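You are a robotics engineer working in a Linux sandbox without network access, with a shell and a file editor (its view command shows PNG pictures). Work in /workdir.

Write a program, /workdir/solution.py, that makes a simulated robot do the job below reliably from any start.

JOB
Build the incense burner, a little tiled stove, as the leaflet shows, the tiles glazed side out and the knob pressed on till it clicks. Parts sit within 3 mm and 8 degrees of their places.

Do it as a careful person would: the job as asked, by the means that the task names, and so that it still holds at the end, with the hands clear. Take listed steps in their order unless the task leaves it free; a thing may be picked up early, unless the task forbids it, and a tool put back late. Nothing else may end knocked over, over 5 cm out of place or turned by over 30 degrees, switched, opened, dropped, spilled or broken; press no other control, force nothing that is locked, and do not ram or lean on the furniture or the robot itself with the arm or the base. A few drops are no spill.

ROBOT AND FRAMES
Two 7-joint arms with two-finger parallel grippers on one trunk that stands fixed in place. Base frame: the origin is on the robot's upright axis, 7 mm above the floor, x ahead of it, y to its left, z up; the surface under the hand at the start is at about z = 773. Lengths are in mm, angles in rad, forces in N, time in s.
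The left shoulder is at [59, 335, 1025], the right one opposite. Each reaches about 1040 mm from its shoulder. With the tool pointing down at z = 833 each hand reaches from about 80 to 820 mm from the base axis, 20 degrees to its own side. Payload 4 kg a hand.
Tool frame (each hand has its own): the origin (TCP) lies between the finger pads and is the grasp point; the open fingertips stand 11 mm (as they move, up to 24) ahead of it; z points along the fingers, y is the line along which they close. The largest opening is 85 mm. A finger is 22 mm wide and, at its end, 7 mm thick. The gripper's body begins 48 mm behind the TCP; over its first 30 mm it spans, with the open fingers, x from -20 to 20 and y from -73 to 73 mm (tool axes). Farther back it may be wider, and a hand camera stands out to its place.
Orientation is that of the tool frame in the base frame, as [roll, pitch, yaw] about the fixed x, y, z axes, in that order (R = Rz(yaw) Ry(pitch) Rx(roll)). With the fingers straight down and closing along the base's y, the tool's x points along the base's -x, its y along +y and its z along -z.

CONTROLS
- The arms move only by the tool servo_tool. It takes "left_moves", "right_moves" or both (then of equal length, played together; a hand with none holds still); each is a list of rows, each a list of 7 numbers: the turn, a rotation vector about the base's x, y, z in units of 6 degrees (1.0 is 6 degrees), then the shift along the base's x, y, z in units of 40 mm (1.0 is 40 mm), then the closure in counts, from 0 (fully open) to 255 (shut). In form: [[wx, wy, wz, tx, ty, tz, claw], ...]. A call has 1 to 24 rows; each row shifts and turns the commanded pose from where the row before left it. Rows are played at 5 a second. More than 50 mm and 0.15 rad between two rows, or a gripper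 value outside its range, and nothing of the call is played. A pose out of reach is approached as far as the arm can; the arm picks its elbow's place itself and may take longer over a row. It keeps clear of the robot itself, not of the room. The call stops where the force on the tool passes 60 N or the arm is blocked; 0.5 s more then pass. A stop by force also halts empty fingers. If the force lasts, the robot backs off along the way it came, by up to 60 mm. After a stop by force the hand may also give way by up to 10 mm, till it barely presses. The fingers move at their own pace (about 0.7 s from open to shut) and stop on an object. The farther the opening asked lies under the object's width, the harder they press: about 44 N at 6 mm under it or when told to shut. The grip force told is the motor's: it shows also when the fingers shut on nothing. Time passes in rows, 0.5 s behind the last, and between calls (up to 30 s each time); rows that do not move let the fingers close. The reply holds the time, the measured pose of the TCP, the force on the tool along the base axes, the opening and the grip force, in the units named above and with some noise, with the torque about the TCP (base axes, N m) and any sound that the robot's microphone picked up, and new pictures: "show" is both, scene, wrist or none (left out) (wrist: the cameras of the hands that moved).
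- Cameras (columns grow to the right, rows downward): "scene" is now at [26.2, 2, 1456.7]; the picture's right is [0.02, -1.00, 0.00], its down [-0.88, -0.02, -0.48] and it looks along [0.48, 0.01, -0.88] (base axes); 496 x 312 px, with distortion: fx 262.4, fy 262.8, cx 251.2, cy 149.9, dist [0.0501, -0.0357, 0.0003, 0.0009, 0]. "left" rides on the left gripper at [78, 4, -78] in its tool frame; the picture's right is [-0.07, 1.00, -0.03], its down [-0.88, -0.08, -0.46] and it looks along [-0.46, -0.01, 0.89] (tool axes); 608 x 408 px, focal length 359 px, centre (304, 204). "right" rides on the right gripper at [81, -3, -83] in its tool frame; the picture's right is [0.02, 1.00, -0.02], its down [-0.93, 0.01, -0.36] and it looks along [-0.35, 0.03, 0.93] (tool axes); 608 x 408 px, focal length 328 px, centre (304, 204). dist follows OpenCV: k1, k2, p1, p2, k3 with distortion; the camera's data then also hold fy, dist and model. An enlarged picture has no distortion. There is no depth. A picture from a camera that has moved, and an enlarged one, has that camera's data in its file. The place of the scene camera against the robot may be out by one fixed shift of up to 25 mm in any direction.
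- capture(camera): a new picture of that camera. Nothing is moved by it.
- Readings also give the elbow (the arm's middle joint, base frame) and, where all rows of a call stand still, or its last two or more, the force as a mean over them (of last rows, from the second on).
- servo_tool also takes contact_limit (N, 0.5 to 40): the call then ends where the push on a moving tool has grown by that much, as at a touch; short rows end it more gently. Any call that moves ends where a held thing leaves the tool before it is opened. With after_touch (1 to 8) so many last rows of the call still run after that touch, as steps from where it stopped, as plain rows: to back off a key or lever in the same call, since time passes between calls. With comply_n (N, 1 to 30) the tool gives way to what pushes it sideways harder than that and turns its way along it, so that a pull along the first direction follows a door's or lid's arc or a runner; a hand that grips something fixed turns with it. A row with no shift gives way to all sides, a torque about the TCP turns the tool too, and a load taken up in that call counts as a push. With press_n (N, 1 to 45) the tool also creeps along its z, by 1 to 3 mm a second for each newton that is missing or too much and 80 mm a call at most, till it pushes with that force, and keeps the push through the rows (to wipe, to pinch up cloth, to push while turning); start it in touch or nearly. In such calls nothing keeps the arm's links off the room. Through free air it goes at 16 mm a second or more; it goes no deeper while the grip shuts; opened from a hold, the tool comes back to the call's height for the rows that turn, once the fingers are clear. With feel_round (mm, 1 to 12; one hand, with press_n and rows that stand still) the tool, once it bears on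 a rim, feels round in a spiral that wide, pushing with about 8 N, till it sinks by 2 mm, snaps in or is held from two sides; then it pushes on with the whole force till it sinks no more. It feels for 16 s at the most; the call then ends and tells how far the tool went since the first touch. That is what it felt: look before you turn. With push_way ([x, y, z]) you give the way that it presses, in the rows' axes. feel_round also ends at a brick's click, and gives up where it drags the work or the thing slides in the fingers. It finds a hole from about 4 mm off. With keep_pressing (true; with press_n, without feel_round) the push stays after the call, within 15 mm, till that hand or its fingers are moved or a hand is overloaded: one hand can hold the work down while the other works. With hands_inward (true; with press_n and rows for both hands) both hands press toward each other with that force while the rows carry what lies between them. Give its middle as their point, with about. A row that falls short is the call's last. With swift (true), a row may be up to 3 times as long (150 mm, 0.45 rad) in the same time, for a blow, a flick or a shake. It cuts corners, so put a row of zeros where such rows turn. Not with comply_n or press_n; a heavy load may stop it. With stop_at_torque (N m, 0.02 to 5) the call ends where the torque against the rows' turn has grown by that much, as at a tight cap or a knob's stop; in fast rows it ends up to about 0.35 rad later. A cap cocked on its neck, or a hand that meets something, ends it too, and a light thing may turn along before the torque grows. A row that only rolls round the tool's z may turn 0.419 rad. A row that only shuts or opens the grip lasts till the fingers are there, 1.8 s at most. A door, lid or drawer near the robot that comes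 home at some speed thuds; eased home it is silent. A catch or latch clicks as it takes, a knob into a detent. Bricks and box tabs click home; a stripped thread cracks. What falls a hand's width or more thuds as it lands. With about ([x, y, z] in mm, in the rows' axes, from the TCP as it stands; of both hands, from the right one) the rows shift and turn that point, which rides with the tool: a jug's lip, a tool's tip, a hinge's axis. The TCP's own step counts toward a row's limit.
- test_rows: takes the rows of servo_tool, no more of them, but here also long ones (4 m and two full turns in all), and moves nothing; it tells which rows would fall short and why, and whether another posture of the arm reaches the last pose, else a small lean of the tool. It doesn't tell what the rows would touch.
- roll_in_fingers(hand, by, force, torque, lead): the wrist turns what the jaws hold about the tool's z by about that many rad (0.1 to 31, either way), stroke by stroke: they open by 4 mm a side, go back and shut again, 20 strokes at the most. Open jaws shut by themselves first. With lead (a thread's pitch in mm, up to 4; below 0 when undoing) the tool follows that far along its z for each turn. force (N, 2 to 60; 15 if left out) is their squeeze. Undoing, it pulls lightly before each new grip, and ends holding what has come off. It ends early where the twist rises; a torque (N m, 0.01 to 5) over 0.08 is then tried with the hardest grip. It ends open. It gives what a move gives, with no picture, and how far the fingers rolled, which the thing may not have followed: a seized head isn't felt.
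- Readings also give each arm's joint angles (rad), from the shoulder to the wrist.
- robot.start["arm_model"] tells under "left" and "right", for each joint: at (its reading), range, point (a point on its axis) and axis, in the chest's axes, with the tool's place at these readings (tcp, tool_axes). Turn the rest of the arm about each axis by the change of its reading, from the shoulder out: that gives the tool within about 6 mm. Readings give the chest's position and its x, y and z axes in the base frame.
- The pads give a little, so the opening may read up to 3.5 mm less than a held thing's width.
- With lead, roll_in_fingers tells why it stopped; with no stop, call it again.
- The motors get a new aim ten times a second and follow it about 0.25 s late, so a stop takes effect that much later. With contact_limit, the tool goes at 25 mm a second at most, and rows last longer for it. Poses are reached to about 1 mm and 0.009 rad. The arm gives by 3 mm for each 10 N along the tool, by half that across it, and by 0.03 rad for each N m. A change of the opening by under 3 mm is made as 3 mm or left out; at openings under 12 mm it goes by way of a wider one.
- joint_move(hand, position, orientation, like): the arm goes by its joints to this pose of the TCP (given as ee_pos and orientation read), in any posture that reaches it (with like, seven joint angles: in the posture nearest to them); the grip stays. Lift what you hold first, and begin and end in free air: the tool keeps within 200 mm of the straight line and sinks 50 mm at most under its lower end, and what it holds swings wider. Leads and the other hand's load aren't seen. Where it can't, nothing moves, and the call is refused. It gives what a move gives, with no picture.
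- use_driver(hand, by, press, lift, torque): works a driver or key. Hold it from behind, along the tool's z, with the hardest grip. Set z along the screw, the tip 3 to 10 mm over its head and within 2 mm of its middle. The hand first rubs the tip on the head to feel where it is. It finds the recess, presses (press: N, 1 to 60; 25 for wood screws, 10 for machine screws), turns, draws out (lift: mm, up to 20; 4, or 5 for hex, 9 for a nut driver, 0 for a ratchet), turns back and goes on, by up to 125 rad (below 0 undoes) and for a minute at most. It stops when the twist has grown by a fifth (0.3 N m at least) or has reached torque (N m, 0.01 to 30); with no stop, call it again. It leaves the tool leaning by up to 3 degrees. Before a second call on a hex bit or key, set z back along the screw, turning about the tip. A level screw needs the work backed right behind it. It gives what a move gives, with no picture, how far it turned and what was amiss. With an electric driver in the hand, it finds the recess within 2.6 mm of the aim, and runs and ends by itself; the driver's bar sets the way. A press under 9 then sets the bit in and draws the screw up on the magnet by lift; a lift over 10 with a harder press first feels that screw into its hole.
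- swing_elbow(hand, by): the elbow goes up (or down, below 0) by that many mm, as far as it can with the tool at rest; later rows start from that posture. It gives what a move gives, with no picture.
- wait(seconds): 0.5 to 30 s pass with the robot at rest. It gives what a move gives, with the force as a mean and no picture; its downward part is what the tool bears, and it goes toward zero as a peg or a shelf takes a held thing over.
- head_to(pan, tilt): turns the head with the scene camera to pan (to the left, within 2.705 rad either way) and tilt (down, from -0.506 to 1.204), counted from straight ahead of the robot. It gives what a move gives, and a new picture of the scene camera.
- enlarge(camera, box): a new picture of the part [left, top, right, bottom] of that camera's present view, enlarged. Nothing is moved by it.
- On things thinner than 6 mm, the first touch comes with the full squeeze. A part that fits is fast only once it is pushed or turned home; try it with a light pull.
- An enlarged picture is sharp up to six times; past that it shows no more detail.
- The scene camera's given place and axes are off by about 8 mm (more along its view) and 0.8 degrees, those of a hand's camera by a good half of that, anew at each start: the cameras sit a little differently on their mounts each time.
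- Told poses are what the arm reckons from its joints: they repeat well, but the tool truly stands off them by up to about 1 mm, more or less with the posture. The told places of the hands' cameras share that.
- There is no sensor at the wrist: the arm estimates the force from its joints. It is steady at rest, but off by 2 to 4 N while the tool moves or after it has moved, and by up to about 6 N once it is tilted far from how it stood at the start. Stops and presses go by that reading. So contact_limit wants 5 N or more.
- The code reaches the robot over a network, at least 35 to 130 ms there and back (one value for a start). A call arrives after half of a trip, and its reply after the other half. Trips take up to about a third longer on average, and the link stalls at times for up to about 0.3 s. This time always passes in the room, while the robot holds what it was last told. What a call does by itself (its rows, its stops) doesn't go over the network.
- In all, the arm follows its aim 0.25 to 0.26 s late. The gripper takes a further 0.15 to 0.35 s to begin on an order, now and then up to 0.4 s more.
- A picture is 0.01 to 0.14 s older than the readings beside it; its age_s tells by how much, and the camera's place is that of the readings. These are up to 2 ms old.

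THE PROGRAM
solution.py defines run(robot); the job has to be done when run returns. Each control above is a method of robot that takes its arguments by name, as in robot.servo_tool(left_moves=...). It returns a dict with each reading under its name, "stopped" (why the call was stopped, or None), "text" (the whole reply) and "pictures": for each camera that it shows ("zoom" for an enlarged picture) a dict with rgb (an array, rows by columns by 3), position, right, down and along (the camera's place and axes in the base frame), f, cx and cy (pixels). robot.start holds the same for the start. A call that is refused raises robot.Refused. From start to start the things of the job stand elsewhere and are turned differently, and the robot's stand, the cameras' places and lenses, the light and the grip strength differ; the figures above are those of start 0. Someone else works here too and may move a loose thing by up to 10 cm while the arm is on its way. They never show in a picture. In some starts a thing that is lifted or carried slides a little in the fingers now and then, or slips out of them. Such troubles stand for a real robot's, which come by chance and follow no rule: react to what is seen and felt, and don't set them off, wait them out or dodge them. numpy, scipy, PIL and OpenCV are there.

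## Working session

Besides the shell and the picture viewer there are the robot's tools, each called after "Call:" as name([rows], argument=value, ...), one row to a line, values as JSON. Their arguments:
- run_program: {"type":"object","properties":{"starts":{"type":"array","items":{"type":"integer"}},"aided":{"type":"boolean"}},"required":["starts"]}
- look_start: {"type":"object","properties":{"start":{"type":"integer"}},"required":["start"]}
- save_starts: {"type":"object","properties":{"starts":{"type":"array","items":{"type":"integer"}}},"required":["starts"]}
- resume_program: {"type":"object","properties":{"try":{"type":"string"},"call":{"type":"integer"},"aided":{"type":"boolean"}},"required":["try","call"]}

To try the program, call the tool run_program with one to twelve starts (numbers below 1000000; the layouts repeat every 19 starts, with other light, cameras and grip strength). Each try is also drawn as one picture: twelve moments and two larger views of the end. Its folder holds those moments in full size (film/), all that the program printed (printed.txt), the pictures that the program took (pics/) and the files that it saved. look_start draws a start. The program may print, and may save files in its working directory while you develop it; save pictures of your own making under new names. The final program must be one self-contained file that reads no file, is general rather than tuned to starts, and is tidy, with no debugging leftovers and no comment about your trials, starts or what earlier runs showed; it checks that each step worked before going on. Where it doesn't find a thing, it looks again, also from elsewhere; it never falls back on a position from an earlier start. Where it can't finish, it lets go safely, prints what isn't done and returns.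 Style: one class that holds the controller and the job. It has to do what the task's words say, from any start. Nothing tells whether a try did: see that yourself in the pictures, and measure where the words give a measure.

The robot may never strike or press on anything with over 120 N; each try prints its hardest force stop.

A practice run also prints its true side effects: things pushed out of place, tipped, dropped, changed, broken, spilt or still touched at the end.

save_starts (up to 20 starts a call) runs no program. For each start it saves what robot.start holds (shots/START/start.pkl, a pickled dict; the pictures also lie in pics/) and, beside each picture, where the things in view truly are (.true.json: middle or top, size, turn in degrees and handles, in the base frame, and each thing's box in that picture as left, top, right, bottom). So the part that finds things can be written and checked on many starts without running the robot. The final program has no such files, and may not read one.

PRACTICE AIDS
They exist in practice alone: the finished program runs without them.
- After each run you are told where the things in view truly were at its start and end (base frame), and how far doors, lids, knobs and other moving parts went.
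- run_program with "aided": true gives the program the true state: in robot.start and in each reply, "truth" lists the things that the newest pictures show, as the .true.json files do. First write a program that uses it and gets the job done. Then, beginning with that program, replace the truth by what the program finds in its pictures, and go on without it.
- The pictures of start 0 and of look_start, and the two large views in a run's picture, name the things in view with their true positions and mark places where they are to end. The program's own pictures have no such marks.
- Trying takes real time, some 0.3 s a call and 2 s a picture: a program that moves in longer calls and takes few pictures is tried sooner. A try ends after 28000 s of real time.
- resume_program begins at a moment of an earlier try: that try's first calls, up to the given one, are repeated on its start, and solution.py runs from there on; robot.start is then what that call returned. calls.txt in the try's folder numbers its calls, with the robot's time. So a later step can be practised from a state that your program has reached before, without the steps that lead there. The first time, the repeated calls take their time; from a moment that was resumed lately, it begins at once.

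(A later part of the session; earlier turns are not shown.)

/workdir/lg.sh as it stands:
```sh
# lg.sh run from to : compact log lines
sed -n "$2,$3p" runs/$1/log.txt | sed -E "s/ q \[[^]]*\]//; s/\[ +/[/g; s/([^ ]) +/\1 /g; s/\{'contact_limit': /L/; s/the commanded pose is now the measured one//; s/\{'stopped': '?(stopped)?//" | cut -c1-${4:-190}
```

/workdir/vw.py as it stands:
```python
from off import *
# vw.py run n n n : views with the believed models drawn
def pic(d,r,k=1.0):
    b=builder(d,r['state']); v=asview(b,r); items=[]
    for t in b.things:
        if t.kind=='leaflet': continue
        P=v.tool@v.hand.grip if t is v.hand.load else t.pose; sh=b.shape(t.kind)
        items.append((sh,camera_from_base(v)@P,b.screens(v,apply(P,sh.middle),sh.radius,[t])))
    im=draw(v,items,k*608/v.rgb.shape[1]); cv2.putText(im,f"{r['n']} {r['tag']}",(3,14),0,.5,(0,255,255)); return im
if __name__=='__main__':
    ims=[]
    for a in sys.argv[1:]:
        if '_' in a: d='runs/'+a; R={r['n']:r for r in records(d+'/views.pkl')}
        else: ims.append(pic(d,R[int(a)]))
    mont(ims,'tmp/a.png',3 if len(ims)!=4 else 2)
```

```bash
cd /workdir && cat src/b_models.py
```

```text
# ---------------------------------------------------------------- the kit, at scale 1
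# Each part's origin is the middle of its foot. The stove's front and a tile's glaze face -y.

BASE_TOP, POST_TOP, POST_PITCH, STOVE_Y = 16.0, 99.2, 54.75, 8.8
TILE_HEIGHT, CORNICE_PLUG, CORNICE_TOP = 41.2, 7.7, 16.2
VENT_COUNT, VENT_RADIUS, VENT_HEIGHT = 6, 27.0, 25.0
BOARD_HALF, BOARD_THICKNESS = np.array([131.1, 448.8]), 9.3


def frame_solids():
    solids = [box((-103.75, 103.75), (-55.7, 55.7), (0, BASE_TOP), WHITE),
              box((-51.7, -3), (-51.8, -27.5), (BASE_TOP - 1, BASE_TOP + 0.3), DARK)]
    for i, j in product((-1, 1), repeat=2):
        solids.append(box((i * 74.6, i * 95.4), (STOVE_Y + j * 17.8, STOVE_Y + j * 25.2),
                          (BASE_TOP - 1, BASE_TOP + 0.07), GREY))
    a, b = 4.6, 7.7
    middle = [((-a, a), (-b, b)), ((-b, b), (a, b)), ((-b, b), (-b, -a))]
    corner = [((-a, b), (-a, b)), ((a, b), (-b, b)), ((-b, b), (a, b)), ((-b, -a), (-b, -a))]
    for i, j in product((-1, 0, 1), (-1, 1)):
        for xs, ys in corner if i else middle:
            solids.append(box(i * POST_PITCH + (i or 1) * np.array(xs), STOVE_Y + j * (POST_PITCH / 2 + np.array(ys)),
                              (BASE_TOP, POST_TOP), GREEN))
    return solids


def board_solids():
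    """The work board with its racks; the origin is on its top, and x points to the leaflet."""
    deep, wide = BOARD_HALF
    solids = [box((-deep, deep), (-wide, wide), (-BOARD_THICKNESS, -0.1), TAN),
              box((4.9 - deep, deep - 4.9), (4.9 - wide, wide - 4.9), (-1, 0), GREY)]
    for x, end, rail in product((-24.5, -93.0), (-1, 1), (-1, 1)):
        solids.append(box((x + rail * 4.9, x + rail * 11.4), (end * 127.3, end * 318.6), (0, 10.7), TAN))
    return solids


def leaflet_solids():
    """The room that the leaflet and its stand may take behind the board."""
    return [(np.array([(x, y, z) for y in (-236, 176) for x, z in ((139, -9), (255, 275), (330, 275), (330, -9))],
                      float), WHITE)]


TILE = [rounded((-22.4, 22.4), (-0.6, 3.6), (0, TILE_HEIGHT), 1.0, TAN),
        rounded((-22.4, 22.4), (-3.6, -0.6), (0, TILE_HEIGHT), 1.0, GREEN)]
BENCH_LEGS = [box((-9.5, 9.5), (end * 18.6, end * 24.35), (0, 21.9), TAN) for end in (-1, 1)]
SOLIDS = {
    "frame": frame_solids(),
    "board": board_solids(),
    "leaflet": leaflet_solids(),
    "tile": TILE,
    "door": TILE + [box((-15.7, 15.7), (-4.2, -3.6), (5.5, 33.5), DARK),
                    box((-13.5, -4.5), (-5.4, -4.2), (18, 21.5), BRASS)],
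    "bench": [rounded((-11.5, 11.5), (-29.9, 29.9), (27.6, 33.1), 1.9, RED),
              rounded((-11.6, 11.6), (-30.3, 30.3), (21.9, 27.6), 1.0, TAN)] + BENCH_LEGS,
    "cornice": [rounded((-67.3, 67.3), (-40, 40), (CORNICE_PLUG, CORNICE_TOP), 2.8, GREEN),
                rounded((-49.8, 49.8), (-18.3, 18.3), (0, CORNICE_PLUG + 2), 1.8, TAN),
                lathe([(22.1, CORNICE_TOP), (22.1, 24.3)], WHITE),
                lathe([(18.4, 23), (18.4, 24.37)], GREEN)],
    "dish": [lathe([(16.75, 0), (17.5, 0.75), (17.5, 16.85), (16.75, 17.6)], BRASS),
             lathe([(8.7, 17.75), (8.7, 17.85)], BRASS, 24)],
    "cone": [lathe([(6.7, 0), (6.7, 12.8), (1.5, 23.4)], BROWN, 24)],
    "dome": [lathe([(27.5, 0), (27.4, 22), (25.7, 32), (21.4, 40), (15, 45.5), (5, 48.5)], WHITE),
             lathe([(2.9, 48), (2.9, 55.5), (1.9, 57)], BRASS, 16)],
    "knob": [lathe([(7.8, 0), (7.8, 8.3)], GREEN, 24),
             lathe([(6.7, 8.3), (7.95, 12.6), (6.6, 17), (2.8, 21.2)], GREEN, 24)],
}
KIT = {"cornice": 1, "dome": 1, "bench": 2, "dish": 1, "tile": 12, "cone": 1, "knob": 1}
# The turn about z after which a part looks the same; round parts have none.
PERIODS = {"tile": 2 * np.pi, "door": 2 * np.pi, "bench": np.pi, "cornice": np.pi}
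# The parts that have play in their seats.
LOOSE_FITTING = ("cornice", "dish", "cone", "dome")
# How a part may stand, and how it may lie after a fall: its upward direction and the colour it shows.
RESTS = {"tile": [(Z, GREEN)], "door": [(Z, GREEN)], "cornice": [(Z, GREEN)],
         "bench": [(Z, RED), (unit(Z + 0.2 * Y), RED)], "dish": [(Z, BRASS), (unit(Z + 0.5 * X), BRASS)],
         "cone": [(Z, BROWN), (X, BROWN)], "dome": [(Z, WHITE), (unit(Z + 0.25 * X), WHITE)],
         "knob": [(X, GREEN), (Z, GREEN)]}
FALLS = {"tile": [(-Y, GREEN), (Y, TAN), (X, GREEN)], "door": [(-Y, DARK), (Y, TAN), (X, GREEN), (-X, GREEN)],
         "cornice": [(unit(Z + 0.2 * X), GREEN), (unit(Z + 0.3 * Y), GREEN)],
         "bench": [(X, RED), (Y, RED), (-Z, TAN)], "dish": [(X, BRASS), (-Z, BRASS)],
         "cone": [(unit(X + Z), BROWN)], "dome": [(X, WHITE), (unit(X - Z), WHITE)], "knob": []}
# Half a finger pad's outline: how far each corner is from its middle line, and behind its tip.
PAD_OUTLINE = ((11, 37.5), (11, 3.5), (9.5, 1.3), (7.3, 0))
# The ways to hold a part: the turn that takes its y to the fingers' closing line, its width there, the point
# between the pads, how far the fingertips reach past that point, the tool's pitches, and how much less it is liked.
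BY_X, BY_Y, BY_Z = Z * np.pi / 2, Z * 0, X * np.pi / 2
SLIGHT, STEEP, SQUARE = (0, 0.14, 0.28, 0.42), (0.55, 0.7, 0.8, 0.9, 1.05), (1.3, 1.57, 1.85)
TILE_HOLDS = [(BY_Y, 8, (x, 0, 34), inset, SLIGHT[:3], 0.1 * abs(x) + cost)
              for x in (-4, 0, 4) for inset, cost in ((10.5, 0), (7.5, 0.8), (5.5, 1.5))]
TILE_HOLDS += [(BY_Y, 8, (x, 0, 33), 8, STEEP + SLIGHT[3:], 4) for x in (-13, 0, 13)]
TILE_HOLDS += [(BY_X, 44.8, (0, y, 22), 0, STEEP + SLIGHT[:1] + SQUARE[1:2], 4) for y in (-5.5, -4.5, -2, 2, 4.5, 5.5)]
TILE_HOLDS += [(closing, width, (0, y, 20.6) + aside * along, 0, pitches, 8 + 0.2 * abs(aside))
               for closing, width, along, pitches in ((BY_X, 44.8, Z, SQUARE[1:2]), (BY_Z, TILE_HEIGHT, X, (0, np.pi)))
               for y in (-2, 2) for aside in (-14, -7, 0, 7, 14)]


def lying_holds(kind, radius):
    """Holds on a small round part that lies on its side, all as deep as the board allows.

    The first are aslant, to stand it up. The others are for tight places: off its middle, end to end, or askew.
    """
    def corner(lean):
        return max(x * np.sin(lean) - back * np.cos(lean) for x, back in PAD_OUTLINE)

    holds = []
    for pitch in STEEP:
        inset = (radius - 0.7 - corner(np.pi / 2 - pitch)) / np.sin(pitch)
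        holds.append((BY_Y, 2 * radius, (0, 0, 0.5 + inset * np.cos(pitch) + corner(pitch)), inset, [pitch], 2))
    for (angle, cost), aside in product(((0, 2), (90, 4), (30, 7), (-30, 7), (60, 7), (-60, 7)), (-8, -4.5, 0, 4.5, 8)):
        closing = X * np.radians(angle)
        across = np.vstack([points for points, _ in SOLIDS[kind]]) @ rot(closing) @ Y
        width = np.ptp(across)
        point = rot(closing) @ (0, across.min() + width / 2, 9 * np.cos(closing[0]) + aside)
        for pitches, spare, extra in (([1.57], 1, 0), ([1.25, 1.9], 3.5, 16), ([0.9, 2.25], 5, 20)):
            holds.append((closing, width, point, radius - spare, pitches, cost + extra + 0.04 * aside ** 2))
    return holds


HOLDS = {"tile": TILE_HOLDS, "door": TILE_HOLDS,
         "bench": [(BY_Y, 60.6, (0, 0, 26), 9, SLIGHT, 0), (BY_X, 23.2, (0, 0, 26), 7, SLIGHT, 0.8),
                   (BY_Y, 60.6, (0, 0, 24), 3, STEEP + SQUARE + (2.2, 2.36, 2.5, np.pi), 3),
                   (BY_X, 23.2, (0, 0, 26), 7, STEEP + SQUARE, 3), (BY_Y, 5.75, (0, 21.5, 8), 5, (1.57, np.pi), 8)],
         "cornice": [(Z * k * np.pi / 8, 44.2, (0, 0, 21), 4.3 - 8 * pitch, [pitch], 5 * pitch)
                     for k in range(8) for pitch in SLIGHT[:3]],
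         "dish": [(BY_Y, 35, (0, 0, 14), 5.5, SLIGHT, 0), (BY_Y, 35, (0, 0, 14), 3, SLIGHT, 4),
                  (BY_Y, 35, (0, 0, 10), 2, STEEP + SQUARE + (2.36, np.pi), 3)],
         "dome": [(BY_Y, 55, (0, 0, 17), 8, SLIGHT, 0), (BY_Y, 55, (0, 0, 17), 4, SLIGHT, 1.5),
                  (BY_Y, 55, (0, 0, 18), 7, STEEP + SQUARE, 3)],
         "cone": [(BY_Y, 13.4, (x, 0, 10), inset, SLIGHT, 0.3 * abs(x) + cost)
                  for x in (-5, 0, 5) for inset, cost in ((4, 0), (2, 5))] + lying_holds("cone", 6.7),
         "knob": [(BY_Y, 15.7, (0, 0, 9), 5.5, SLIGHT[:2], 0)] + lying_holds("knob", 7.85)}


def seat_list():
    """The leaflet's steps: name, kind, what it sits on, place and yaw there, and the depth of its way in."""
    half, end = POST_PITCH / 2, POST_PITCH
    bays = [("front left", -half, -half, 0), ("front right", half, -half, 0), ("right", end, 0, 1),
            ("back right", half, half, 2), ("back left", -half, half, 2), ("left", -end, 0, 3)]
    seats = [(f"{name} bench", "bench", "frame", (x, STOVE_Y, BASE_TOP - 5.2), 0, 5.2)
             for name, x in (("left", -85), ("right", 85))]
    for row, z in (("lower", BASE_TOP), ("upper", BASE_TOP + TILE_HEIGHT)):
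        for name, x, y, quarters in bays:
            kind = "door" if (row, name) == ("lower", "front left") else "tile"
            place = x, STOVE_Y + y, z
            seats.append((f"{row} {name} {kind}", kind, "frame", place, quarters * np.pi / 2, POST_TOP - z))
    return seats + [("cornice", "cornice", "frame", (0, STOVE_Y, POST_TOP - CORNICE_PLUG), 0, CORNICE_PLUG),
                    ("dish", "dish", "cornice", (0, 0, CORNICE_TOP), 0, 8.1),
                    ("cone", "cone", "dish", (0, 0, 11.3), 0, 6.3),
                    ("dome", "dome", "cornice", (0, 0, CORNICE_TOP), 0, 33.0),
                    ("knob", "knob", "dome", (0, 0, 48.5), 0, 8.5)]


# ---------------------------------------------------------------- the hand, in its tool frame

def fingertip(gap):
    """How far the fingertips stand ahead of the TCP at this opening."""
    return 11 + np.sqrt(57.15 ** 2 - (gap / 2 - 5) ** 2) - np.sqrt(57.15 ** 2 - 37.5 ** 2)


def pad_solids(gap):
    tip = fingertip(gap)
    outline = [(side * x, tip - back) for side in (-1, 1) for x, back in PAD_OUTLINE]
    return [(np.array([(x, side * (gap / 2 + y), z) for x, z in outline for y in (0, 6.5)]), DARK) for side in (-1, 1)]


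def finger_solids(gap):
    tip, inner = fingertip(gap), gap / 2
    links = [(7.5, [(inner + y, tip - back) for y in (6, 12.8) for back in (4.5, 38)]),
             (14.5, [(inner, tip - 37.5), (inner + 14, tip - 37.5), (inner + 33, tip - 44), (inner + 33, tip - 58),
                     (inner, tip - 58)]),
             (15.0, [(inner + 20, tip - 50), (inner + 33, tip - 48), (68, tip - 88), (68, tip - 106), (30, -100)]),
             (15.0, [(inner, tip - 44), (inner + 12, tip - 44), (19, -82), (7, -82)]),
             (19.5, [(0.62 * inner + y, tip - 63) for y in (2, 15)] + [(19, -82), (7, -82)])]
    return pad_solids(gap) + [(np.array([(x, side * y, z) for y, z in outline for x in (-half, half)]), DARK)
                              for half, outline in links for side in (-1, 1)]


# The pads' bright side faces, which the camera sees, with the fingers fully open.
PAD_FACES = [box((11.75, 11.85), (side * 43.67, side * 48.73), (-27.4, 6.4), GREY) for side in (-1, 1)]
BODY_SOLIDS = [(np.array([(x, s * y, z) for x in (-20, 20) for s in (-1, 1)
                          for y, z in ((22, -48), (43, -82), (43, -98))], float), DARK),
               lathe([(22, -88), (39, -98), (47, -150), (50, -350)], DARK, 12),
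               box((-60, -30), (-20, 20), (-125, -78), DARK),
               box((56, 112), (-28, 28), (-122, -62), DARK),
               box((30, 90), (-52, 52), (-170, -108), DARK)]


@cache
def hand_model(gap):
    """The fingers as a shape, and points all over the hand, at an opening in whole mm."""
    fingers = make_shape(finger_solids(gap), spacing=6, skin_spacing=9)
    body = make_shape(BODY_SOLIDS, spacing=14, skin_spacing=16)
    return Record(fingers=fingers, points=np.vstack([fingers.corners, fingers.edge, fingers.skin,
                                                     body.corners, body.edge[body.flatness < 0.6], body.skin]))
```

```bash
cd /workdir && grep -n 'fill #\|!!\|recover' runs/022_start80/log.txt | cut -c1-150 | tail -40
```

```text
286:  !! pick the tile slipped from the left hand
287: !! fill the tile slipped from the left hand
288:recover #232
289:fill #233 <lower left tile tile>
333:fill #268 <upper front left tile tile>
361:fill #286 <upper front right tile tile>
392:fill #308 <upper right tile tile>
428:fill #330 <upper back right tile tile>
463:fill #352 <upper back left tile tile>
492:fill #370 <upper left tile tile>
609:fill #442 <cornice cornice>
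724:  !! put the cornice does not go into its place
725: !! fill the cornice does not go into its place
726:recover #515
729:  !! set_down there is no room to put down the cornice
730: !! recover there is no room to put down the cornice
731:recover #517
733:  !! set_down there is no room to put down the cornice
734: !! recover there is no room to put down the cornice
735:recover #518
737:  !! set_down there is no room to put down the cornice
738: !! recover there is no room to put down the cornice
739:recover #519
741:  !! set_down there is no room to put down the cornice
742: !! recover there is no room to put down the cornice
743:recover #520
745:  !! set_down there is no room to put down the cornice
746: !! recover there is no room to put down the cornice
747:recover #521
749:  !! set_down there is no room to put down the cornice
750: !! recover there is no room to put down the cornice
751:recover #522
753:  !! set_down there is no room to put down the cornice
754: !! recover there is no room to put down the cornice
755:recover #523
757:  !! set_down there is no room to put down the cornice
758: !! recover there is no room to put down the cornice
759:recover #524
761:  !! set_down there is no room to put down the cornice
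762: !! recover there is no room to put down the cornice
```

```bash
cd /workdir && sh lg.sh 022_start80 492 660 200
```

```text
fill #370 <upper left tile tile>
 detour #370 [<tile [482.47 370.77 796.99] z[1. 0.02 -0.02] y91.0>] <upper left tile tile>
 = detour <plan left <tile [482.47 370.77 796.99] z[1. 0.02 -0.02] y91.0> to free spot cost 18.3 w40.2 gap52 [-0. 21.05 20.09] z[0. -1. 0.] y-180.0> 11.3s
 pick #370 <plan left <tile [482.47 370.77 796.99] z[1. 0.02 -0.02] y91.0> to free spot cost 18.3 w40.2 gap52 [-0. 21.05 20.09] z[0. -1. 0.] y-180.0>
   . l #371 7 [502.55 371.12 876.17] err [-0.05 0.18 -0.87] F [0.3, -0.6, 0.5] gap 52.5 0.0 t 604.1 
   view 67 pick
  = measure <fit tile q0.89 s1.00 c0.96 n147 v[-0.38 1.82 0.01 -0. -0. -0.01] [482.08 372.72 795.13] z[1. 0.01 -0. ] y90.6> 0.0s
  = measure <fit tile q0.89 s1.00 c0.96 n147 v[-2.37 1.79 0.01 -0. -0. -0.01] [482.09 372.72 795.13] z[1. 0.01 -0. ] y90.6> 0.0s
  = measure <fit tile q0.89 s1.00 c0.96 n147 v[1.61 1.86 0.01 -0. -0. -0.01] [482.07 372.72 795.13] z[1. 0.01 -0. ] y90.6> 0.0s
  = measure <fit tile q0.88 s0.99 c0.97 n147 v[-0.01 0.24 0.03 0. -0. 0. ] [482.09 372.16 795.16] z[1. 0.01 0. ] y90.7> 0.0s
   . l #374 7 [501.97 372.74 816.2 ] err [0.13 -0.44 -0.4 ] F [0.0, -0.7, 0.8] gap 52.5 0.0 t 608.2 L8} 
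   . l #375 1 [501.97 372.74 816.2 ] err [0.23 0.16 0.2 ] F [1.0, -0.5, 0.2] gap 40.0 27.3 t 609.9 
   . l #376 5 [501.97 372.74 876.2 ] err [0.03 0.46 0.5 ] F [0.9, -0.4, -1.0] gap 40.0 28.0 t 611.4 
 put #376 <left> <free spot>
   . l #377 17 [384.41 161.49 838.49] err [-0.11 -0.69 -0.19] F [0.1, -0.6, -0.8] gap 40.0 27.5 t 615.5 
   view 68 put
  sight_load #379 <left> <>
   = measure <fit tile q0.65 s0.75 c0.97 n113 v[0.06 0.02 -0. 0. -0. -0. ] [382.34 181.06 817.08] z[0.07 -1. -0. ] y3.9> 0.0s
  = sight_load 0.08 0.0s
   . l #380 3 [384.48 161.47 820.48] err [-0.08 0.33 -0.78] F [0.5, -1.3, -0.8] gap 40.0 27.7 t 617.9 L8} 
   . l #381 8 [384.48 161.47 807.26] err [0.52 0.13 8.84] F [-0.3, 0.0, 0.2] gap 40.0 27.9 t 619.7 L7} "stopped in row 6 (left hand): the force on the tool changed by as much as was asked; the command
   . l #382 1 [384.48 161.47 816.1 ] err [0.52 0.13 0. ] F [-0.3, 0.1, 0.0] gap 40.0 27.5 t 620.4 
   . l #383 1 [384.48 161.47 816.1 ] err [0.22 0.13 0. ] F [0.1, -0.2, 0.5] gap 52.0 0.0 t 621.6 
   . l #384 5 [384.48 161.47 876.1 ] err [-0.48 0.63 0.2 ] F [3.1, -0.6, -2.1] gap 52.0 0.0 t 623.1 
   view 69 put
  = measure <fit tile q0.89 s1.00 c0.96 n147 v[0.15 -0.11 -0.02 -0. 0. 0. ] [382.64 181.23 795.23] z[0.07 -1. 0. ] y4.0> 0.0s
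  = measure <fit tile q0.89 s1.00 c0.96 n147 v[0.01 1.88 -0.02 -0. 0. 0. ] [382.64 181.22 795.23] z[0.07 -1. 0. ] y4.0> 0.0s
  = measure <fit tile q0.89 s1.00 c0.96 n147 v[0.29 -2.09 -0.02 -0. 0. 0. ] [382.63 181.24 795.23] z[0.07 -1. 0. ] y4.0> 0.0s
  = measure <fit tile q0.89 s1.00 c0.96 n147 v[0.79 0.06 -0.01 -0. 0. 0. ] [382.63 181.23 795.22] z[0.07 -1. 0. ] y4.0> 0.0s
 detour #386 [<tile [382.63 181.23 795.22] z[0.07 -1. 0. ] y4.0>] <upper left tile tile>
 = detour <plan right <tile [382.63 181.23 795.22] z[0.07 -1. 0. ] y4.0> to free spot cost 14.3 w43.7 gap56 [0. 20.54 21.47] z[-0. -1. -0.] y90.0> 12.4s
 pick #386 <plan right <tile [382.63 181.23 795.22] z[0.07 -1. 0. ] y4.0> to free spot cost 14.3 w43.7 gap56 [0. 20.54 21.47] z[-0. -1. -0.] y90.0>
   . l #387 11 [393.1 534.4 1054.9] err [-0.2 0.8 0. ] F [-1.3, -0.5, -0.5] gap 52.0 0.0 t 639.9 
   . r #388 19 [384.14 159.76 875.66] err [-0.24 -0.36 1.04] F [-0.9, 1.2, 1.5] gap 56.5 0.1 t 644.2 
   view 70 pick
  = measure <fit tile q0.87 s0.97 c0.95 n150 v[-0.3 -1.13 0.01 0. 0. -0. ] [382.36 180.09 795.15] z[0.07 -1. -0. ] y3.9> 0.0s
  = measure <fit tile q0.88 s0.99 c0.95 n150 v[1.51 -1.01 0.02 0. 0. 0. ] [382.14 180.08 795.15] z[0.07 -1. -0. ] y4.0> 0.0s
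  = measure <fit tile q0.87 s0.98 c0.95 n150 v[-2.24 -1.27 0. 0. 0. -0. ] [382.43 180.1 795.14] z[0.07 -1. -0. ] y3.9> 0.0s
  = measure <fit tile q0.84 s0.94 c0.97 n150 v[0.27 -0.21 0.02 -0. 0. -0. ] [382.38 180.67 795.17] z[0.07 -1. -0. ] y3.9> 0.0s
   . r #391 8 [384.05 159.58 815.7 ] err [0.45 -0.78 0.8 ] F [-0.2, 1.7, 1.5] gap 56.5 0.0 t 648.6 L8} 
   . r #392 1 [384.05 159.58 815.7 ] err [-0.05 0.52 -0.4 ] F [-0.4, 1.0, 1.6] gap 56.5 0.0 t 649.3 L8} 
   . r #393 1 [384.05 159.58 815.7 ] err [0.15 0.42 -0.3 ] F [-0.5, 0.9, 1.7] gap 43.5 27.6 t 651.0 
   . r #394 5 [384.05 159.58 875.7 ] err [-0.25 0.22 0.3 ] F [0.1, 1.9, -0.2] gap 43.5 27.7 t 652.5 
 put #394 <right> <free spot>
   . r #396 29 [549.06 -207.55 837.33] err [0.64 -0.65 0.17] F [-0.6, 2.0, 1.6] gap 43.5 27.2 t 659.9 
   view 71 put
  sight_load #398 <right> <>
   = measure <fit tile q0.57 s0.65 c0.96 n119 v[0.26 0.03 -0. 0. -0. -0. ] [551.55 -229.34 817.09] z[-0.07 1. 0. ] y-175.8> 0.0s
  = sight_load 0.26 0.0s
   . r #399 3 [549.09 -207.28 819.33] err [0.51 -0.22 -0.53] F [-1.4, 1.5, 1.5] gap 43.5 27.6 t 662.4 L8} 
   . r #400 8 [549.09 -207.28 805.86] err [0.61 -0.42 9.84] F [-0.8, 0.9, 1.3] gap 43.5 27.7 t 664.2 L7} "stopped in row 7 (right hand): the force on the tool changed by as much as was asked; the comm
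   . r #401 1 [549.09 -207.28 815.7 ] err [0.71 -0.42 0. ] F [-0.6, 1.1, 1.3] gap 43.5 27.6 t 665.0 
   . r #402 1 [549.09 -207.28 815.7 ] err [0.71 -0.42 0. ] F [-0.7, 1.0, 0.7] gap 56.5 0.1 t 666.1 
   . r #403 5 [549.09 -207.28 875.7 ] err [0.41 -0.02 0.6 ] F [-0.5, 0.9, 0.3] gap 56.5 0.1 t 667.7 
   view 72 put
  = measure <fit tile q0.70 s0.79 c0.94 n151 v[0.75 0.02 0.02 -0. -0. 0. ] [551.46 -228.2 795.12] z[-0.07 1. -0. ] y-175.9> 0.0s
  = measure <fit tile q0.70 s0.79 c0.94 n151 v[-1.1 -0.11 0.02 -0. -0. 0.01] [551.64 -228.19 795.12] z[-0.07 1. -0. ] y-175.7> 0.0s
  = measure <fit tile q0.70 s0.79 c0.94 n151 v[2.64 0.16 0.01 -0. -0. 0. ] [551.33 -228.21 795.11] z[-0.07 1. -0. ] y-175.9> 0.0s
  = measure <fit tile q0.88 s0.98 c0.97 n150 v[0.05 0.14 0.01 0. 0. 0. ] [551.75 -228.85 795.13] z[-0.07 1. -0. ] y-175.7> 0.0s
 detour #405 [<tile [551.75 -228.85 795.13] z[-0.07 1. -0. ] y-175.7>] <upper left tile tile>
 = detour <plan left <tile [551.75 -228.85 795.13] z[-0.07 1. -0. ] y-175.7> to free spot cost 8.3 w43.7 gap56 [0. 19.85 38.65] z[-0. -0.64 -0.76] y90.0> 3.2s
 pick #405 <plan left <tile [551.75 -228.85 795.13] z[-0.07 1. -0. ] y-175.7> to free spot cost 8.3 w43.7 gap56 [0. 19.85 38.65] z[-0. -0.64 -0.76] y90.0>
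   . r #407 25 [389.8 -535.4 1054.9] err [1.1 -0.5 0.5] F [-1.6, -0.2, 1.2] gap 56.5 0.0 t 678.6 
   . l #408 20 [545.46 -144.54 853.63] err [0.14 -0.06 -0.23] F [1.6, -1.0, 0.6] gap 56.0 0.1 t 683.2 
   view 73 pick
  = measure <fit tile q0.85 s0.95 c0.97 n150 v[-1.05 -1.15 0.03 0. 0. 0. ] [550.71 -230. 795.16] z[-0.07 1. 0. ] y-175.7> 0.0s
  = measure <fit tile q0.88 s0.99 c0.97 n150 v[-3.02 -1.25 0.04 -0. 0. -0. ] [550.69 -229.95 795.17] z[-0.07 1. -0. ] y-175.8> 0.0s
  = measure <fit tile q0.85 s0.95 c0.97 n150 v[0.92 -1.01 0.03 0. 0. 0. ] [550.69 -230.01 795.15] z[-0.08 1. 0. ] y-175.7> 0.0s
  = measure <fit tile q0.90 s1.00 c0.97 n150 v[-0.06 0.04 0.03 -0. -0. -0. ] [550.63 -229.92 795.2 ] z[-0.07 1. -0. ] y-175.9> 0.0s
   . l #411 8 [547.63 -191.16 814.77] err [-0.33 0.76 -0.27] F [1.9, 0.1, 0.8] gap 56.0 0.2 t 687.5 L8} 
   . l #412 1 [547.63 -191.16 814.77] err [0.07 0.46 0.03] F [2.3, -1.4, 0.3] gap 43.5 27.7 t 689.4 
   . l #413 5 [547.63 -191.16 874.77] err [0.37 0.76 -0.17] F [1.6, 1.1, 0.0] gap 43.5 27.6 t 690.9 
 put #413 <left> <free spot>
   . l #414 24 [519.72 -61.6 852.91] err [-0.22 1.1 -0.41] F [0.3, 1.2, 1.2] gap 43.5 27.6 t 696.4 
   view 74 put
  sight_load #416 <left> <>
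   = measure <fit tile q0.87 s0.98 c0.98 n119 v[0.45 -0.03 0.01 -0. -0. 0. ] [538.86 -59.74 813.13] z[0.01 0. 1. ] y93.8> 0.0s
  = sight_load 0.93 0.1s
   . l #417 3 [520.63 -61.49 835.08] err [-0.03 0.09 -0.18] F [0.1, 0.3, 1.4] gap 43.5 27.7 t 698.9 L8} 
   . l #418 8 [520.63 -61.49 821.26] err [0.97 -0.11 10.74] F [0.4, 1.6, 1.9] gap 43.5 28.0 t 700.6 L7} "stopped in row 6 (left hand): the force on the tool changed by as much as was asked; the comman
   . l #419 1 [520.63 -61.49 832. ] err [-0.13 -0.61 0. ] F [0.4, 1.8, 1.5] gap 43.5 27.8 t 701.4 
   . l #420 1 [520.63 -61.49 832. ] err [-0.13 -0.51 0. ] F [0.5, 1.8, 1.3] gap 56.5 0.1 t 702.5 
   . l #421 5 [520.63 -61.49 892. ] err [0.27 -0.11 0. ] F [1.0, 2.3, 0.2] gap 56.5 0.1 t 704.1 
   view 75 put
  = measure <fit tile q0.90 s1.00 c0.97 n156 v[0.25 -0.12 0.08 0. 0. -0.01] [539.49 -60.74 791.64] z[0. 0. 1.] y93.3> 0.0s
  = measure <fit tile q0.90 s1.00 c0.97 n156 v[0.13 1.86 0.08 0. 0. -0.01] [539.5 -60.76 791.64] z[0. 0. 1.] y93.3> 0.0s
  = measure <fit tile q0.90 s1.00 c0.97 n156 v[0.38 -2.11 0.08 0. 0. -0.01] [539.49 -60.73 791.64] z[0. 0. 1.] y93.3> 0.0s
  = measure <fit tile q0.90 s1.00 c0.97 n156 v[-0.08 -0. 0.05 0. 0. -0. ] [539.4 -60.74 791.69] z[0. 0. 1.] y93.2> 0.0s
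 pick #423 <plan left <tile [539.4 -60.74 791.69] z[0. 0. 1.] y93.2> to upper left tile cost 0.0 w7.8 gap20 [0. 0. 47.93] z[0. 0. -1.] y180.0>
   . l #424 18 [539.45 -60.74 899.54] err [0.65 0.04 -0.44] F [0.4, -0.2, -0.1] gap 19.5 0.1 t 709.5 
   view 76 pick
  = measure <fit tile q0.83 s0.98 c0.85 n130 v[-0.36 -0.12 0.01 0. -0. 0. ] [539.09 -60.86 791.62] z[-0. -0. 1.] y93.3> 0.0s
  = measure <fit tile q0.49 s0.62 c0.72 n129 v[-1.29 -0.14 0. -0. -0. -0.05] [540.16 -60.77 791.62] z[-0. 0. 1.] y90.1> 0.0s
  = measure <fit tile q0.28 s0.52 c0.29 n129 v[-1.13 -0.1 0. -0. 0. 0. ] [536.32 -60.96 791.62] z[0. 0. 1.] y93.4> 0.0s
  = measure <fit tile q0.83 s0.98 c0.85 n130 v[-0. -0. 0. -0. -0. -0.] [539.09 -60.86 791.63] z[-0. -0. 1.] y93.3> 0.0s
   . l #427 7 [538.86 -60.53 839.55] err [0.34 -0.27 -0.75] F [0.3, 0.9, 0.3] gap 19.5 0.1 t 713.6 L8} 
   . l #428 1 [538.86 -60.53 839.55] err [0.34 -0.27 -0.55] F [0.4, 0.8, 0.3] gap 7.5 27.8 t 714.8 
   . l #429 5 [538.86 -60.53 899.55] err [0.34 -0.37 -0.05] F [1.0, 0.5, -0.3] gap 7.5 27.7 t 716.3 
 put #429 <left> <upper left tile tile>
   . l #430 17 [517.27 194.46 957.74] err [-0.27 -1.16 -0.34] F [1.1, -1.8, -0.7] gap 7.5 28.1 t 720.4 
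   view 77 put
  = measure_level <fit frame q0.52 s0.80 c0.36 n743 v[0.76 1.93 -0. -0. 0. -0. ] [511.9 140.77 791.62] z[0. 0. 1.] y-87.5> 0.3s
  sight_load #432 <left> <>
   = measure <fit tile q0.61 s0.77 c0.83 n86 v[-0.22 0.24 -0.01 0. -0. 0. ] [517.08 192.93 909.75] z[0. -0. 1.] y-177.6> 0.0s
  = sight_load 0.32 0.1s
   . l #433 3 [518.37 194.69 939.69] err [-0.47 -0.19 -0.69] F [1.9, -1.0, -1.6] gap 7.5 28.1 t 723.3 L8} 
   . l #434 1 [518.37 194.69 939.69] err [0.83 0.11 0.31] F [1.2, -1.2, -2.6] gap 7.5 27.3 t 724.1 L8} 
   . l #435 1 [518.37 194.69 939.69] err [-0.37 0.11 0.31] F [0.6, -0.9, -1.8] gap 7.5 27.5 t 724.8 L8} 
   . l #437 29 [518.37 194.69 884.43] err [0.13 -0.19 9.47] F [1.3, -1.3, 0.4] gap 7.5 27.9 t 731.5 L7} "stopped in row 4 (left hand): the force on the tool changed by as much as was asked; the comman
   . l #438 1 [518.37 194.69 893.9 ] err [0.13 -0.09 0. ] F [1.3, -1.4, 0.0] gap 7.5 27.6 t 732.2 
   . l #439 1 [518.37 194.69 893.9 ] err [0.13 -0.09 0. ] F [1.3, -1.4, -0.6] gap 19.5 0.1 t 733.4 
   . l #440 5 [518.37 194.69 953.9 ] err [-0.17 0.31 -0.1 ] F [0.9, -1.3, -0.4] gap 19.5 0.0 t 735.0 
   view 78 put
  = measure <fit tile q0.66 s0.89 c0.77 n72 v[0.47 -0.58 -0. 0. 0. -0.01] [518.64 193.93 847.36] z[0. 0. 1.] y-178.2> 0.0s
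  = measure <fit tile q0.30 s0.73 c0.18 n66 v[0.2 1.78 -0. -0. 0. 0. ] [518.26 198.28 847.36] z[0. 0. 1.] y-177.3> 0.0s
  = measure <fit tile q0.36 s0.65 c0.38 n65 v[0.48 -0.82 -0. 0. 0. 0.02] [518.75 191.69 847.36] z[0. 0. 1.] y-176.3> 0.0s
  = measure <fit tile q0.67 s0.90 c0.75 n73 v[-0.33 -0.05 0. 0. 0. -0. ] [518.71 193.9 847.36] z[0. 0. 1.] y-178.3> 0.0s
fill #442 <cornice cornice>
 pick #442 <plan left <cornice [528.99 440.56 791.74] z[-0.01 -0. 1. ] y159.1> to cornice cost 0.0 w43.1 gap55 [0. 0. 38.86] z[0. 0. -1.] y-67.5>
   . l #443 13 [528.89 440.53 890.47] err [0.31 0.77 -1.07] F [0.7, -0.3, 0.5] gap 55.5 0.1 t 739.4 
   view 79 pick
  = measure <fit cornice q0.84 s0.93 c0.90 n290 v[-0.4 0.29 0.04 -0. -0. 0. ] [528.49 440.81 791.65] z[-0. 0. 1.] y159.1> 0.0s
  = measure <fit cornice q0.84 s0.92 c0.90 n288 v[1.59 0.34 0.04 -0. -0. 0. ] [528.48 440.81 791.65] z[-0. 0. 1.] y159.1> 0.0s
  = measure <fit cornice q0.84 s0.93 c0.89 n290 v[-2.38 0.23 0.04 -0. -0. 0. ] [528.51 440.81 791.65] z[-0. 0. 1.] y159.1> 0.0s
  = measure <fit cornice q0.84 s0.92 c0.90 n288 v[-0.02 0.82 0.03 -0. -0. 0. ] [528.49 440.82 791.68] z[-0. 0. 1.] y159.1> 0.0s
   . l #446 8 [528.68 440.52 830.53] err [-0.48 0.18 -1.23] F [0.7, -2.0, 1.3] gap 55.5 0.0 t 743.6 L8} 
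   . l #447 1 [528.68 440.52 830.53] err [-0.08 0.08 -0.73] F [-0.2, -0.6, 1.4] gap 40.8 27.8 t 745.4 
   . l #448 5 [528.68 440.52 890.53] err [0.22 -0.42 -0.43] F [1.0, -0.2, -1.0] gap 40.8 27.7 t 747.0 
 put #448 <left> <cornice cornice>
   . l #449 14 [466.07 115.56 948.46] err [0.23 -0.66 -0.76] F [0.2, 0.0, -1.5] gap 40.8 27.3 t 750.4 
   view 80 put
  = measure_level <fit frame q0.37 s0.81 c0.15 n533 v[2.24 -0.16 -0. -0. 0. 0. ] [512.15 140.6 791.62] z[0. 0. 1.] y-87.4> 0.2s
  sight_load #451 <left> <>
   = measure <fit cornice q0.62 s0.69 c0.90 n237 v[-0.18 -0.06 -0.02 0. -0. -0. ] [466.25 115.07 909.45] z[0. 0. 1.] y93.0> 0.0s
  = sight_load 0.20 0.1s
   . l #452 8 [520.85 140.85 930.46] err [-0.35 0.75 0.04] F [-0.6, -0.3, -1.8] gap 40.8 27.6 t 754.9 L8} 
   . l #453 1 [520.85 140.85 930.46] err [-0.35 -0.45 -0.66] F [-0.6, 0.3, -1.4] gap 40.8 27.6 t 755.7 L8} 
   . l #454 1 [520.85 140.85 930.46] err [0.05 -0.35 0.34] F [-1.0, 0.1, -1.1] gap 40.8 27.3 t 756.5 L8} 
   . l #455 12 [520.85 140.85 908.61] err [0.85 0.65 16.59] F [0.7, -0.9, -0.1] gap 40.8 27.9 t 758.5 L7} "stopped in row 7 (left hand): the force on the tool changed by as much as was asked; the comm
  correct_height #455 <left> 0.00
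   . l #456 3 [520.85 140.85 938.46] err [-0.15 0.05 0.04] F [2.1, -1.4, -2.2] gap 40.8 27.9 t 759.6 
   . l #457 6 [466.43 115.57 938.46] err [-0.43 0.43 -0.26] F [0.8, 0.9, -1.5] gap 40.8 27.6 t 761.4 
   view 81 put
  = measure_level <fit frame q0.34 s0.77 c0.14 n510 v[-2.22 0.07 -0. -0. 0. 0. ] [511.92 140.67 791.62] z[0. 0. 1.] y-87.4> 0.2s
  sight_load #459 <left> <>
   = measure <fit cornice q0.58 s0.65 c0.88 n237 v[0.03 -0.01 -0.01 0. -0. -0. ] [466.47 115.68 899.68] z[-0. 0. 1.] y92.5> 0.0s
  = sight_load 0.02 0.1s
   . l #460 8 [520.6 140.94 930.46] err [0.7 -0.04 -0.06] F [0.8, 0.9, -1.1] gap 40.8 27.7 t 765.8 L8} 
   . l #461 1 [520.6 140.94 930.46] err [0.7 -0.24 -0.56] F [1.0, 0.0, -1.2] gap 40.8 28.1 t 766.6 L8} 
   . l #462 1 [520.6 140.94 930.46] err [-0.7 -0.24 0.34] F [0.9, 0.7, -1.4] gap 40.8 27.9 t 767.4 L8} 
   . l #463 12 [520.6 140.94 908.6 ] err [0.9 -0.14 16.8 ] F [1.1, -0.6, -0.6] gap 40.8 27.2 t 769.3 L7} "stopped in row 7 (left hand): the force on the tool changed by as much as was asked; the comma
  correct_height #463 <left> 0.00
   . l #464 3 [520.6 140.94 938.46] err [-0. -0.24 0.14] F [0.6, -0.8, -2.0] gap 40.8 27.2 t 770.4 
   . l #465 5 [466.19 115.64 938.46] err [-0.19 0.46 -0.56] F [0.9, 0.0, 0.6] gap 40.8 27.4 t 772.0 
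   view 82 put
  = measure_level <fit frame q0.34 s0.77 c0.14 n512 v[-1.97 -0.05 -0. -0. 0. -0. ] [511.97 140.62 791.62] z[0. 0. 1.] y-87.4> 0.2s
  sight_load #467 <left> <>
   = measure <fit cornice q0.61 s0.68 c0.89 n237 v[0.01 0.01 -0.01 0. -0. -0. ] [466.21 115.78 899.53] z[0. 0. 1.] y92.5> 0.0s
  = sight_load 0.01 0.1s
   . l #468 8 [521.42 141.26 930.46] err [0.18 -0.76 0.14] F [-0.2, -0.6, 0.1] gap 40.8 27.6 t 776.4 L8} 
   . l #469 1 [521.42 141.26 930.46] err [-0.12 -0.76 0.14] F [-0.3, -0.6, 0.0] gap 40.8 27.6 t 777.1 L8} 
   . l #470 1 [521.42 141.26 930.46] err [-0.72 0.44 -0.06] F [-0.1, -0.3, -0.3] gap 40.8 27.8 t 777.9 L8} 
   . l #471 12 [521.42 141.26 909.01] err [0.88 0.24 16.09] F [1.4, -0.4, 0.9] gap 40.8 27.9 t 779.8 L7} "stopped in row 7 (left hand): the force on the tool changed by as much as was asked; the comma
  correct_height #471 <left> 0.00
   . l #472 3 [521.42 141.26 938.46] err [0.08 0.14 0.04] F [0.3, -1.6, -2.4] gap 40.8 27.3 t 781.0 
   . l #473 6 [466.18 115.62 938.46] err [0.12 0.28 -0.36] F [1.2, -0.8, -1.2] gap 40.8 27.5 t 782.8 
   view 83 put
  = measure_level <fit frame q0.34 s0.78 c0.13 n528 v[-1.5 -0.14 -0. -0. 0. 0. ] [512.46 140.48 791.61] z[0. 0. 1.] y-87.3> 0.2s
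  sight_load #475 <left> <>
```

View /workdir/runs/022_start80/film.png

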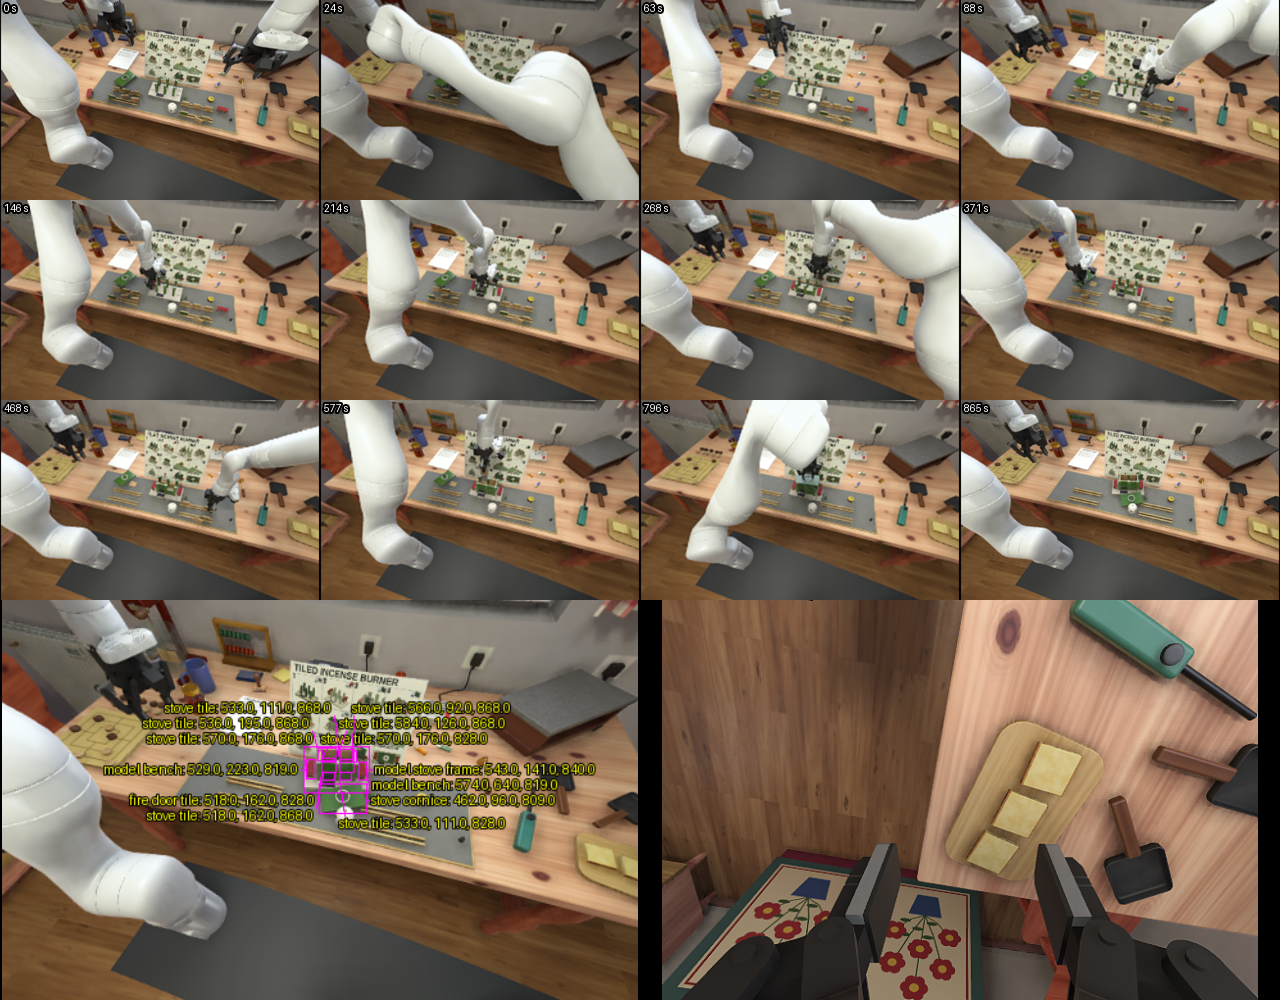

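```bash
cd /workdir && sh lg.sh 022_start80 660 724 130 | grep 'L7\|measure_level' ; python vw.py 022_start80 77 78 80 88
```

```text
   . l #477 12 [520.28 140.4 909.61] err [1.32 0.4 15.79] F [0.7, 0.6, 0.2] gap 40.8 27.9 t 789.1 L7} "stopped in row 8 (left hand
  = measure_level <fit frame q0.34 s0.76 c0.14 n525 v[-1.98 0.48 -0. -0. 0. -0. ] [512.48 140.96 791.62] z[0. 0. 1.] y-87.3> 0.2s
   . l #484 12 [520.69 142.18 909.41] err [0.71 -0.68 15.99] F [-0.1, -0.8, 0.0] gap 40.8 27.8 t 798.8 L7} "stopped in row 6 (left
  = measure_level <fit frame q0.33 s0.78 c0.13 n510 v[-0.18 1.95 -0. -0. 0. 0. ] [512.31 140.91 791.62] z[0. 0. 1.] y-87.3> 0.2s
   . l #492 12 [521.34 140.33 909.01] err [0.86 -0.23 16.79] F [-0.5, -1.4, 1.3] gap 40.8 27.2 t 809.7 L7} "stopped in row 7 (left
  = measure_level <fit frame q0.33 s0.77 c0.13 n528 v[0.28 -1.87 -0. -0. 0. 0. ] [512.59 141.05 791.62] z[0. 0. 1.] y-87.3> 0.2s
   . l #499 12 [522.8 142.13 909.21] err [-0. -0.23 15.79] F [-0.3, -2.0, -0.1] gap 40.8 27.8 t 819.9 L7} "stopped in row 7 (left 
  = measure_level <fit frame q0.35 s0.79 c0.14 n531 v[0.71 -0.22 -0. -0. 0. 0. ] [513.3 140.83 791.62] z[0. 0. 1.] y-87.1> 0.2s
   . l #506 12 [520.26 140.42 909.11] err [0.64 -0.52 15.69] F [0.8, -0.2, -1.2] gap 40.8 27.5 t 830.1 L7} "stopped in row 8 (left
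  = measure_level <fit frame q0.32 s0.75 c0.13 n532 v[0.28 1.88 -0. -0. 0. 0. ] [513.58 140.71 791.62] z[0. 0. 1.] y-86.9> 0.2s
   . l #513 12 [522.12 141.07 908.79] err [1.18 -0.77 16.61] F [-0.1, -0.3, 1.4] gap 40.8 27.7 t 840.0 L7} "stopped in row 7 (left
```

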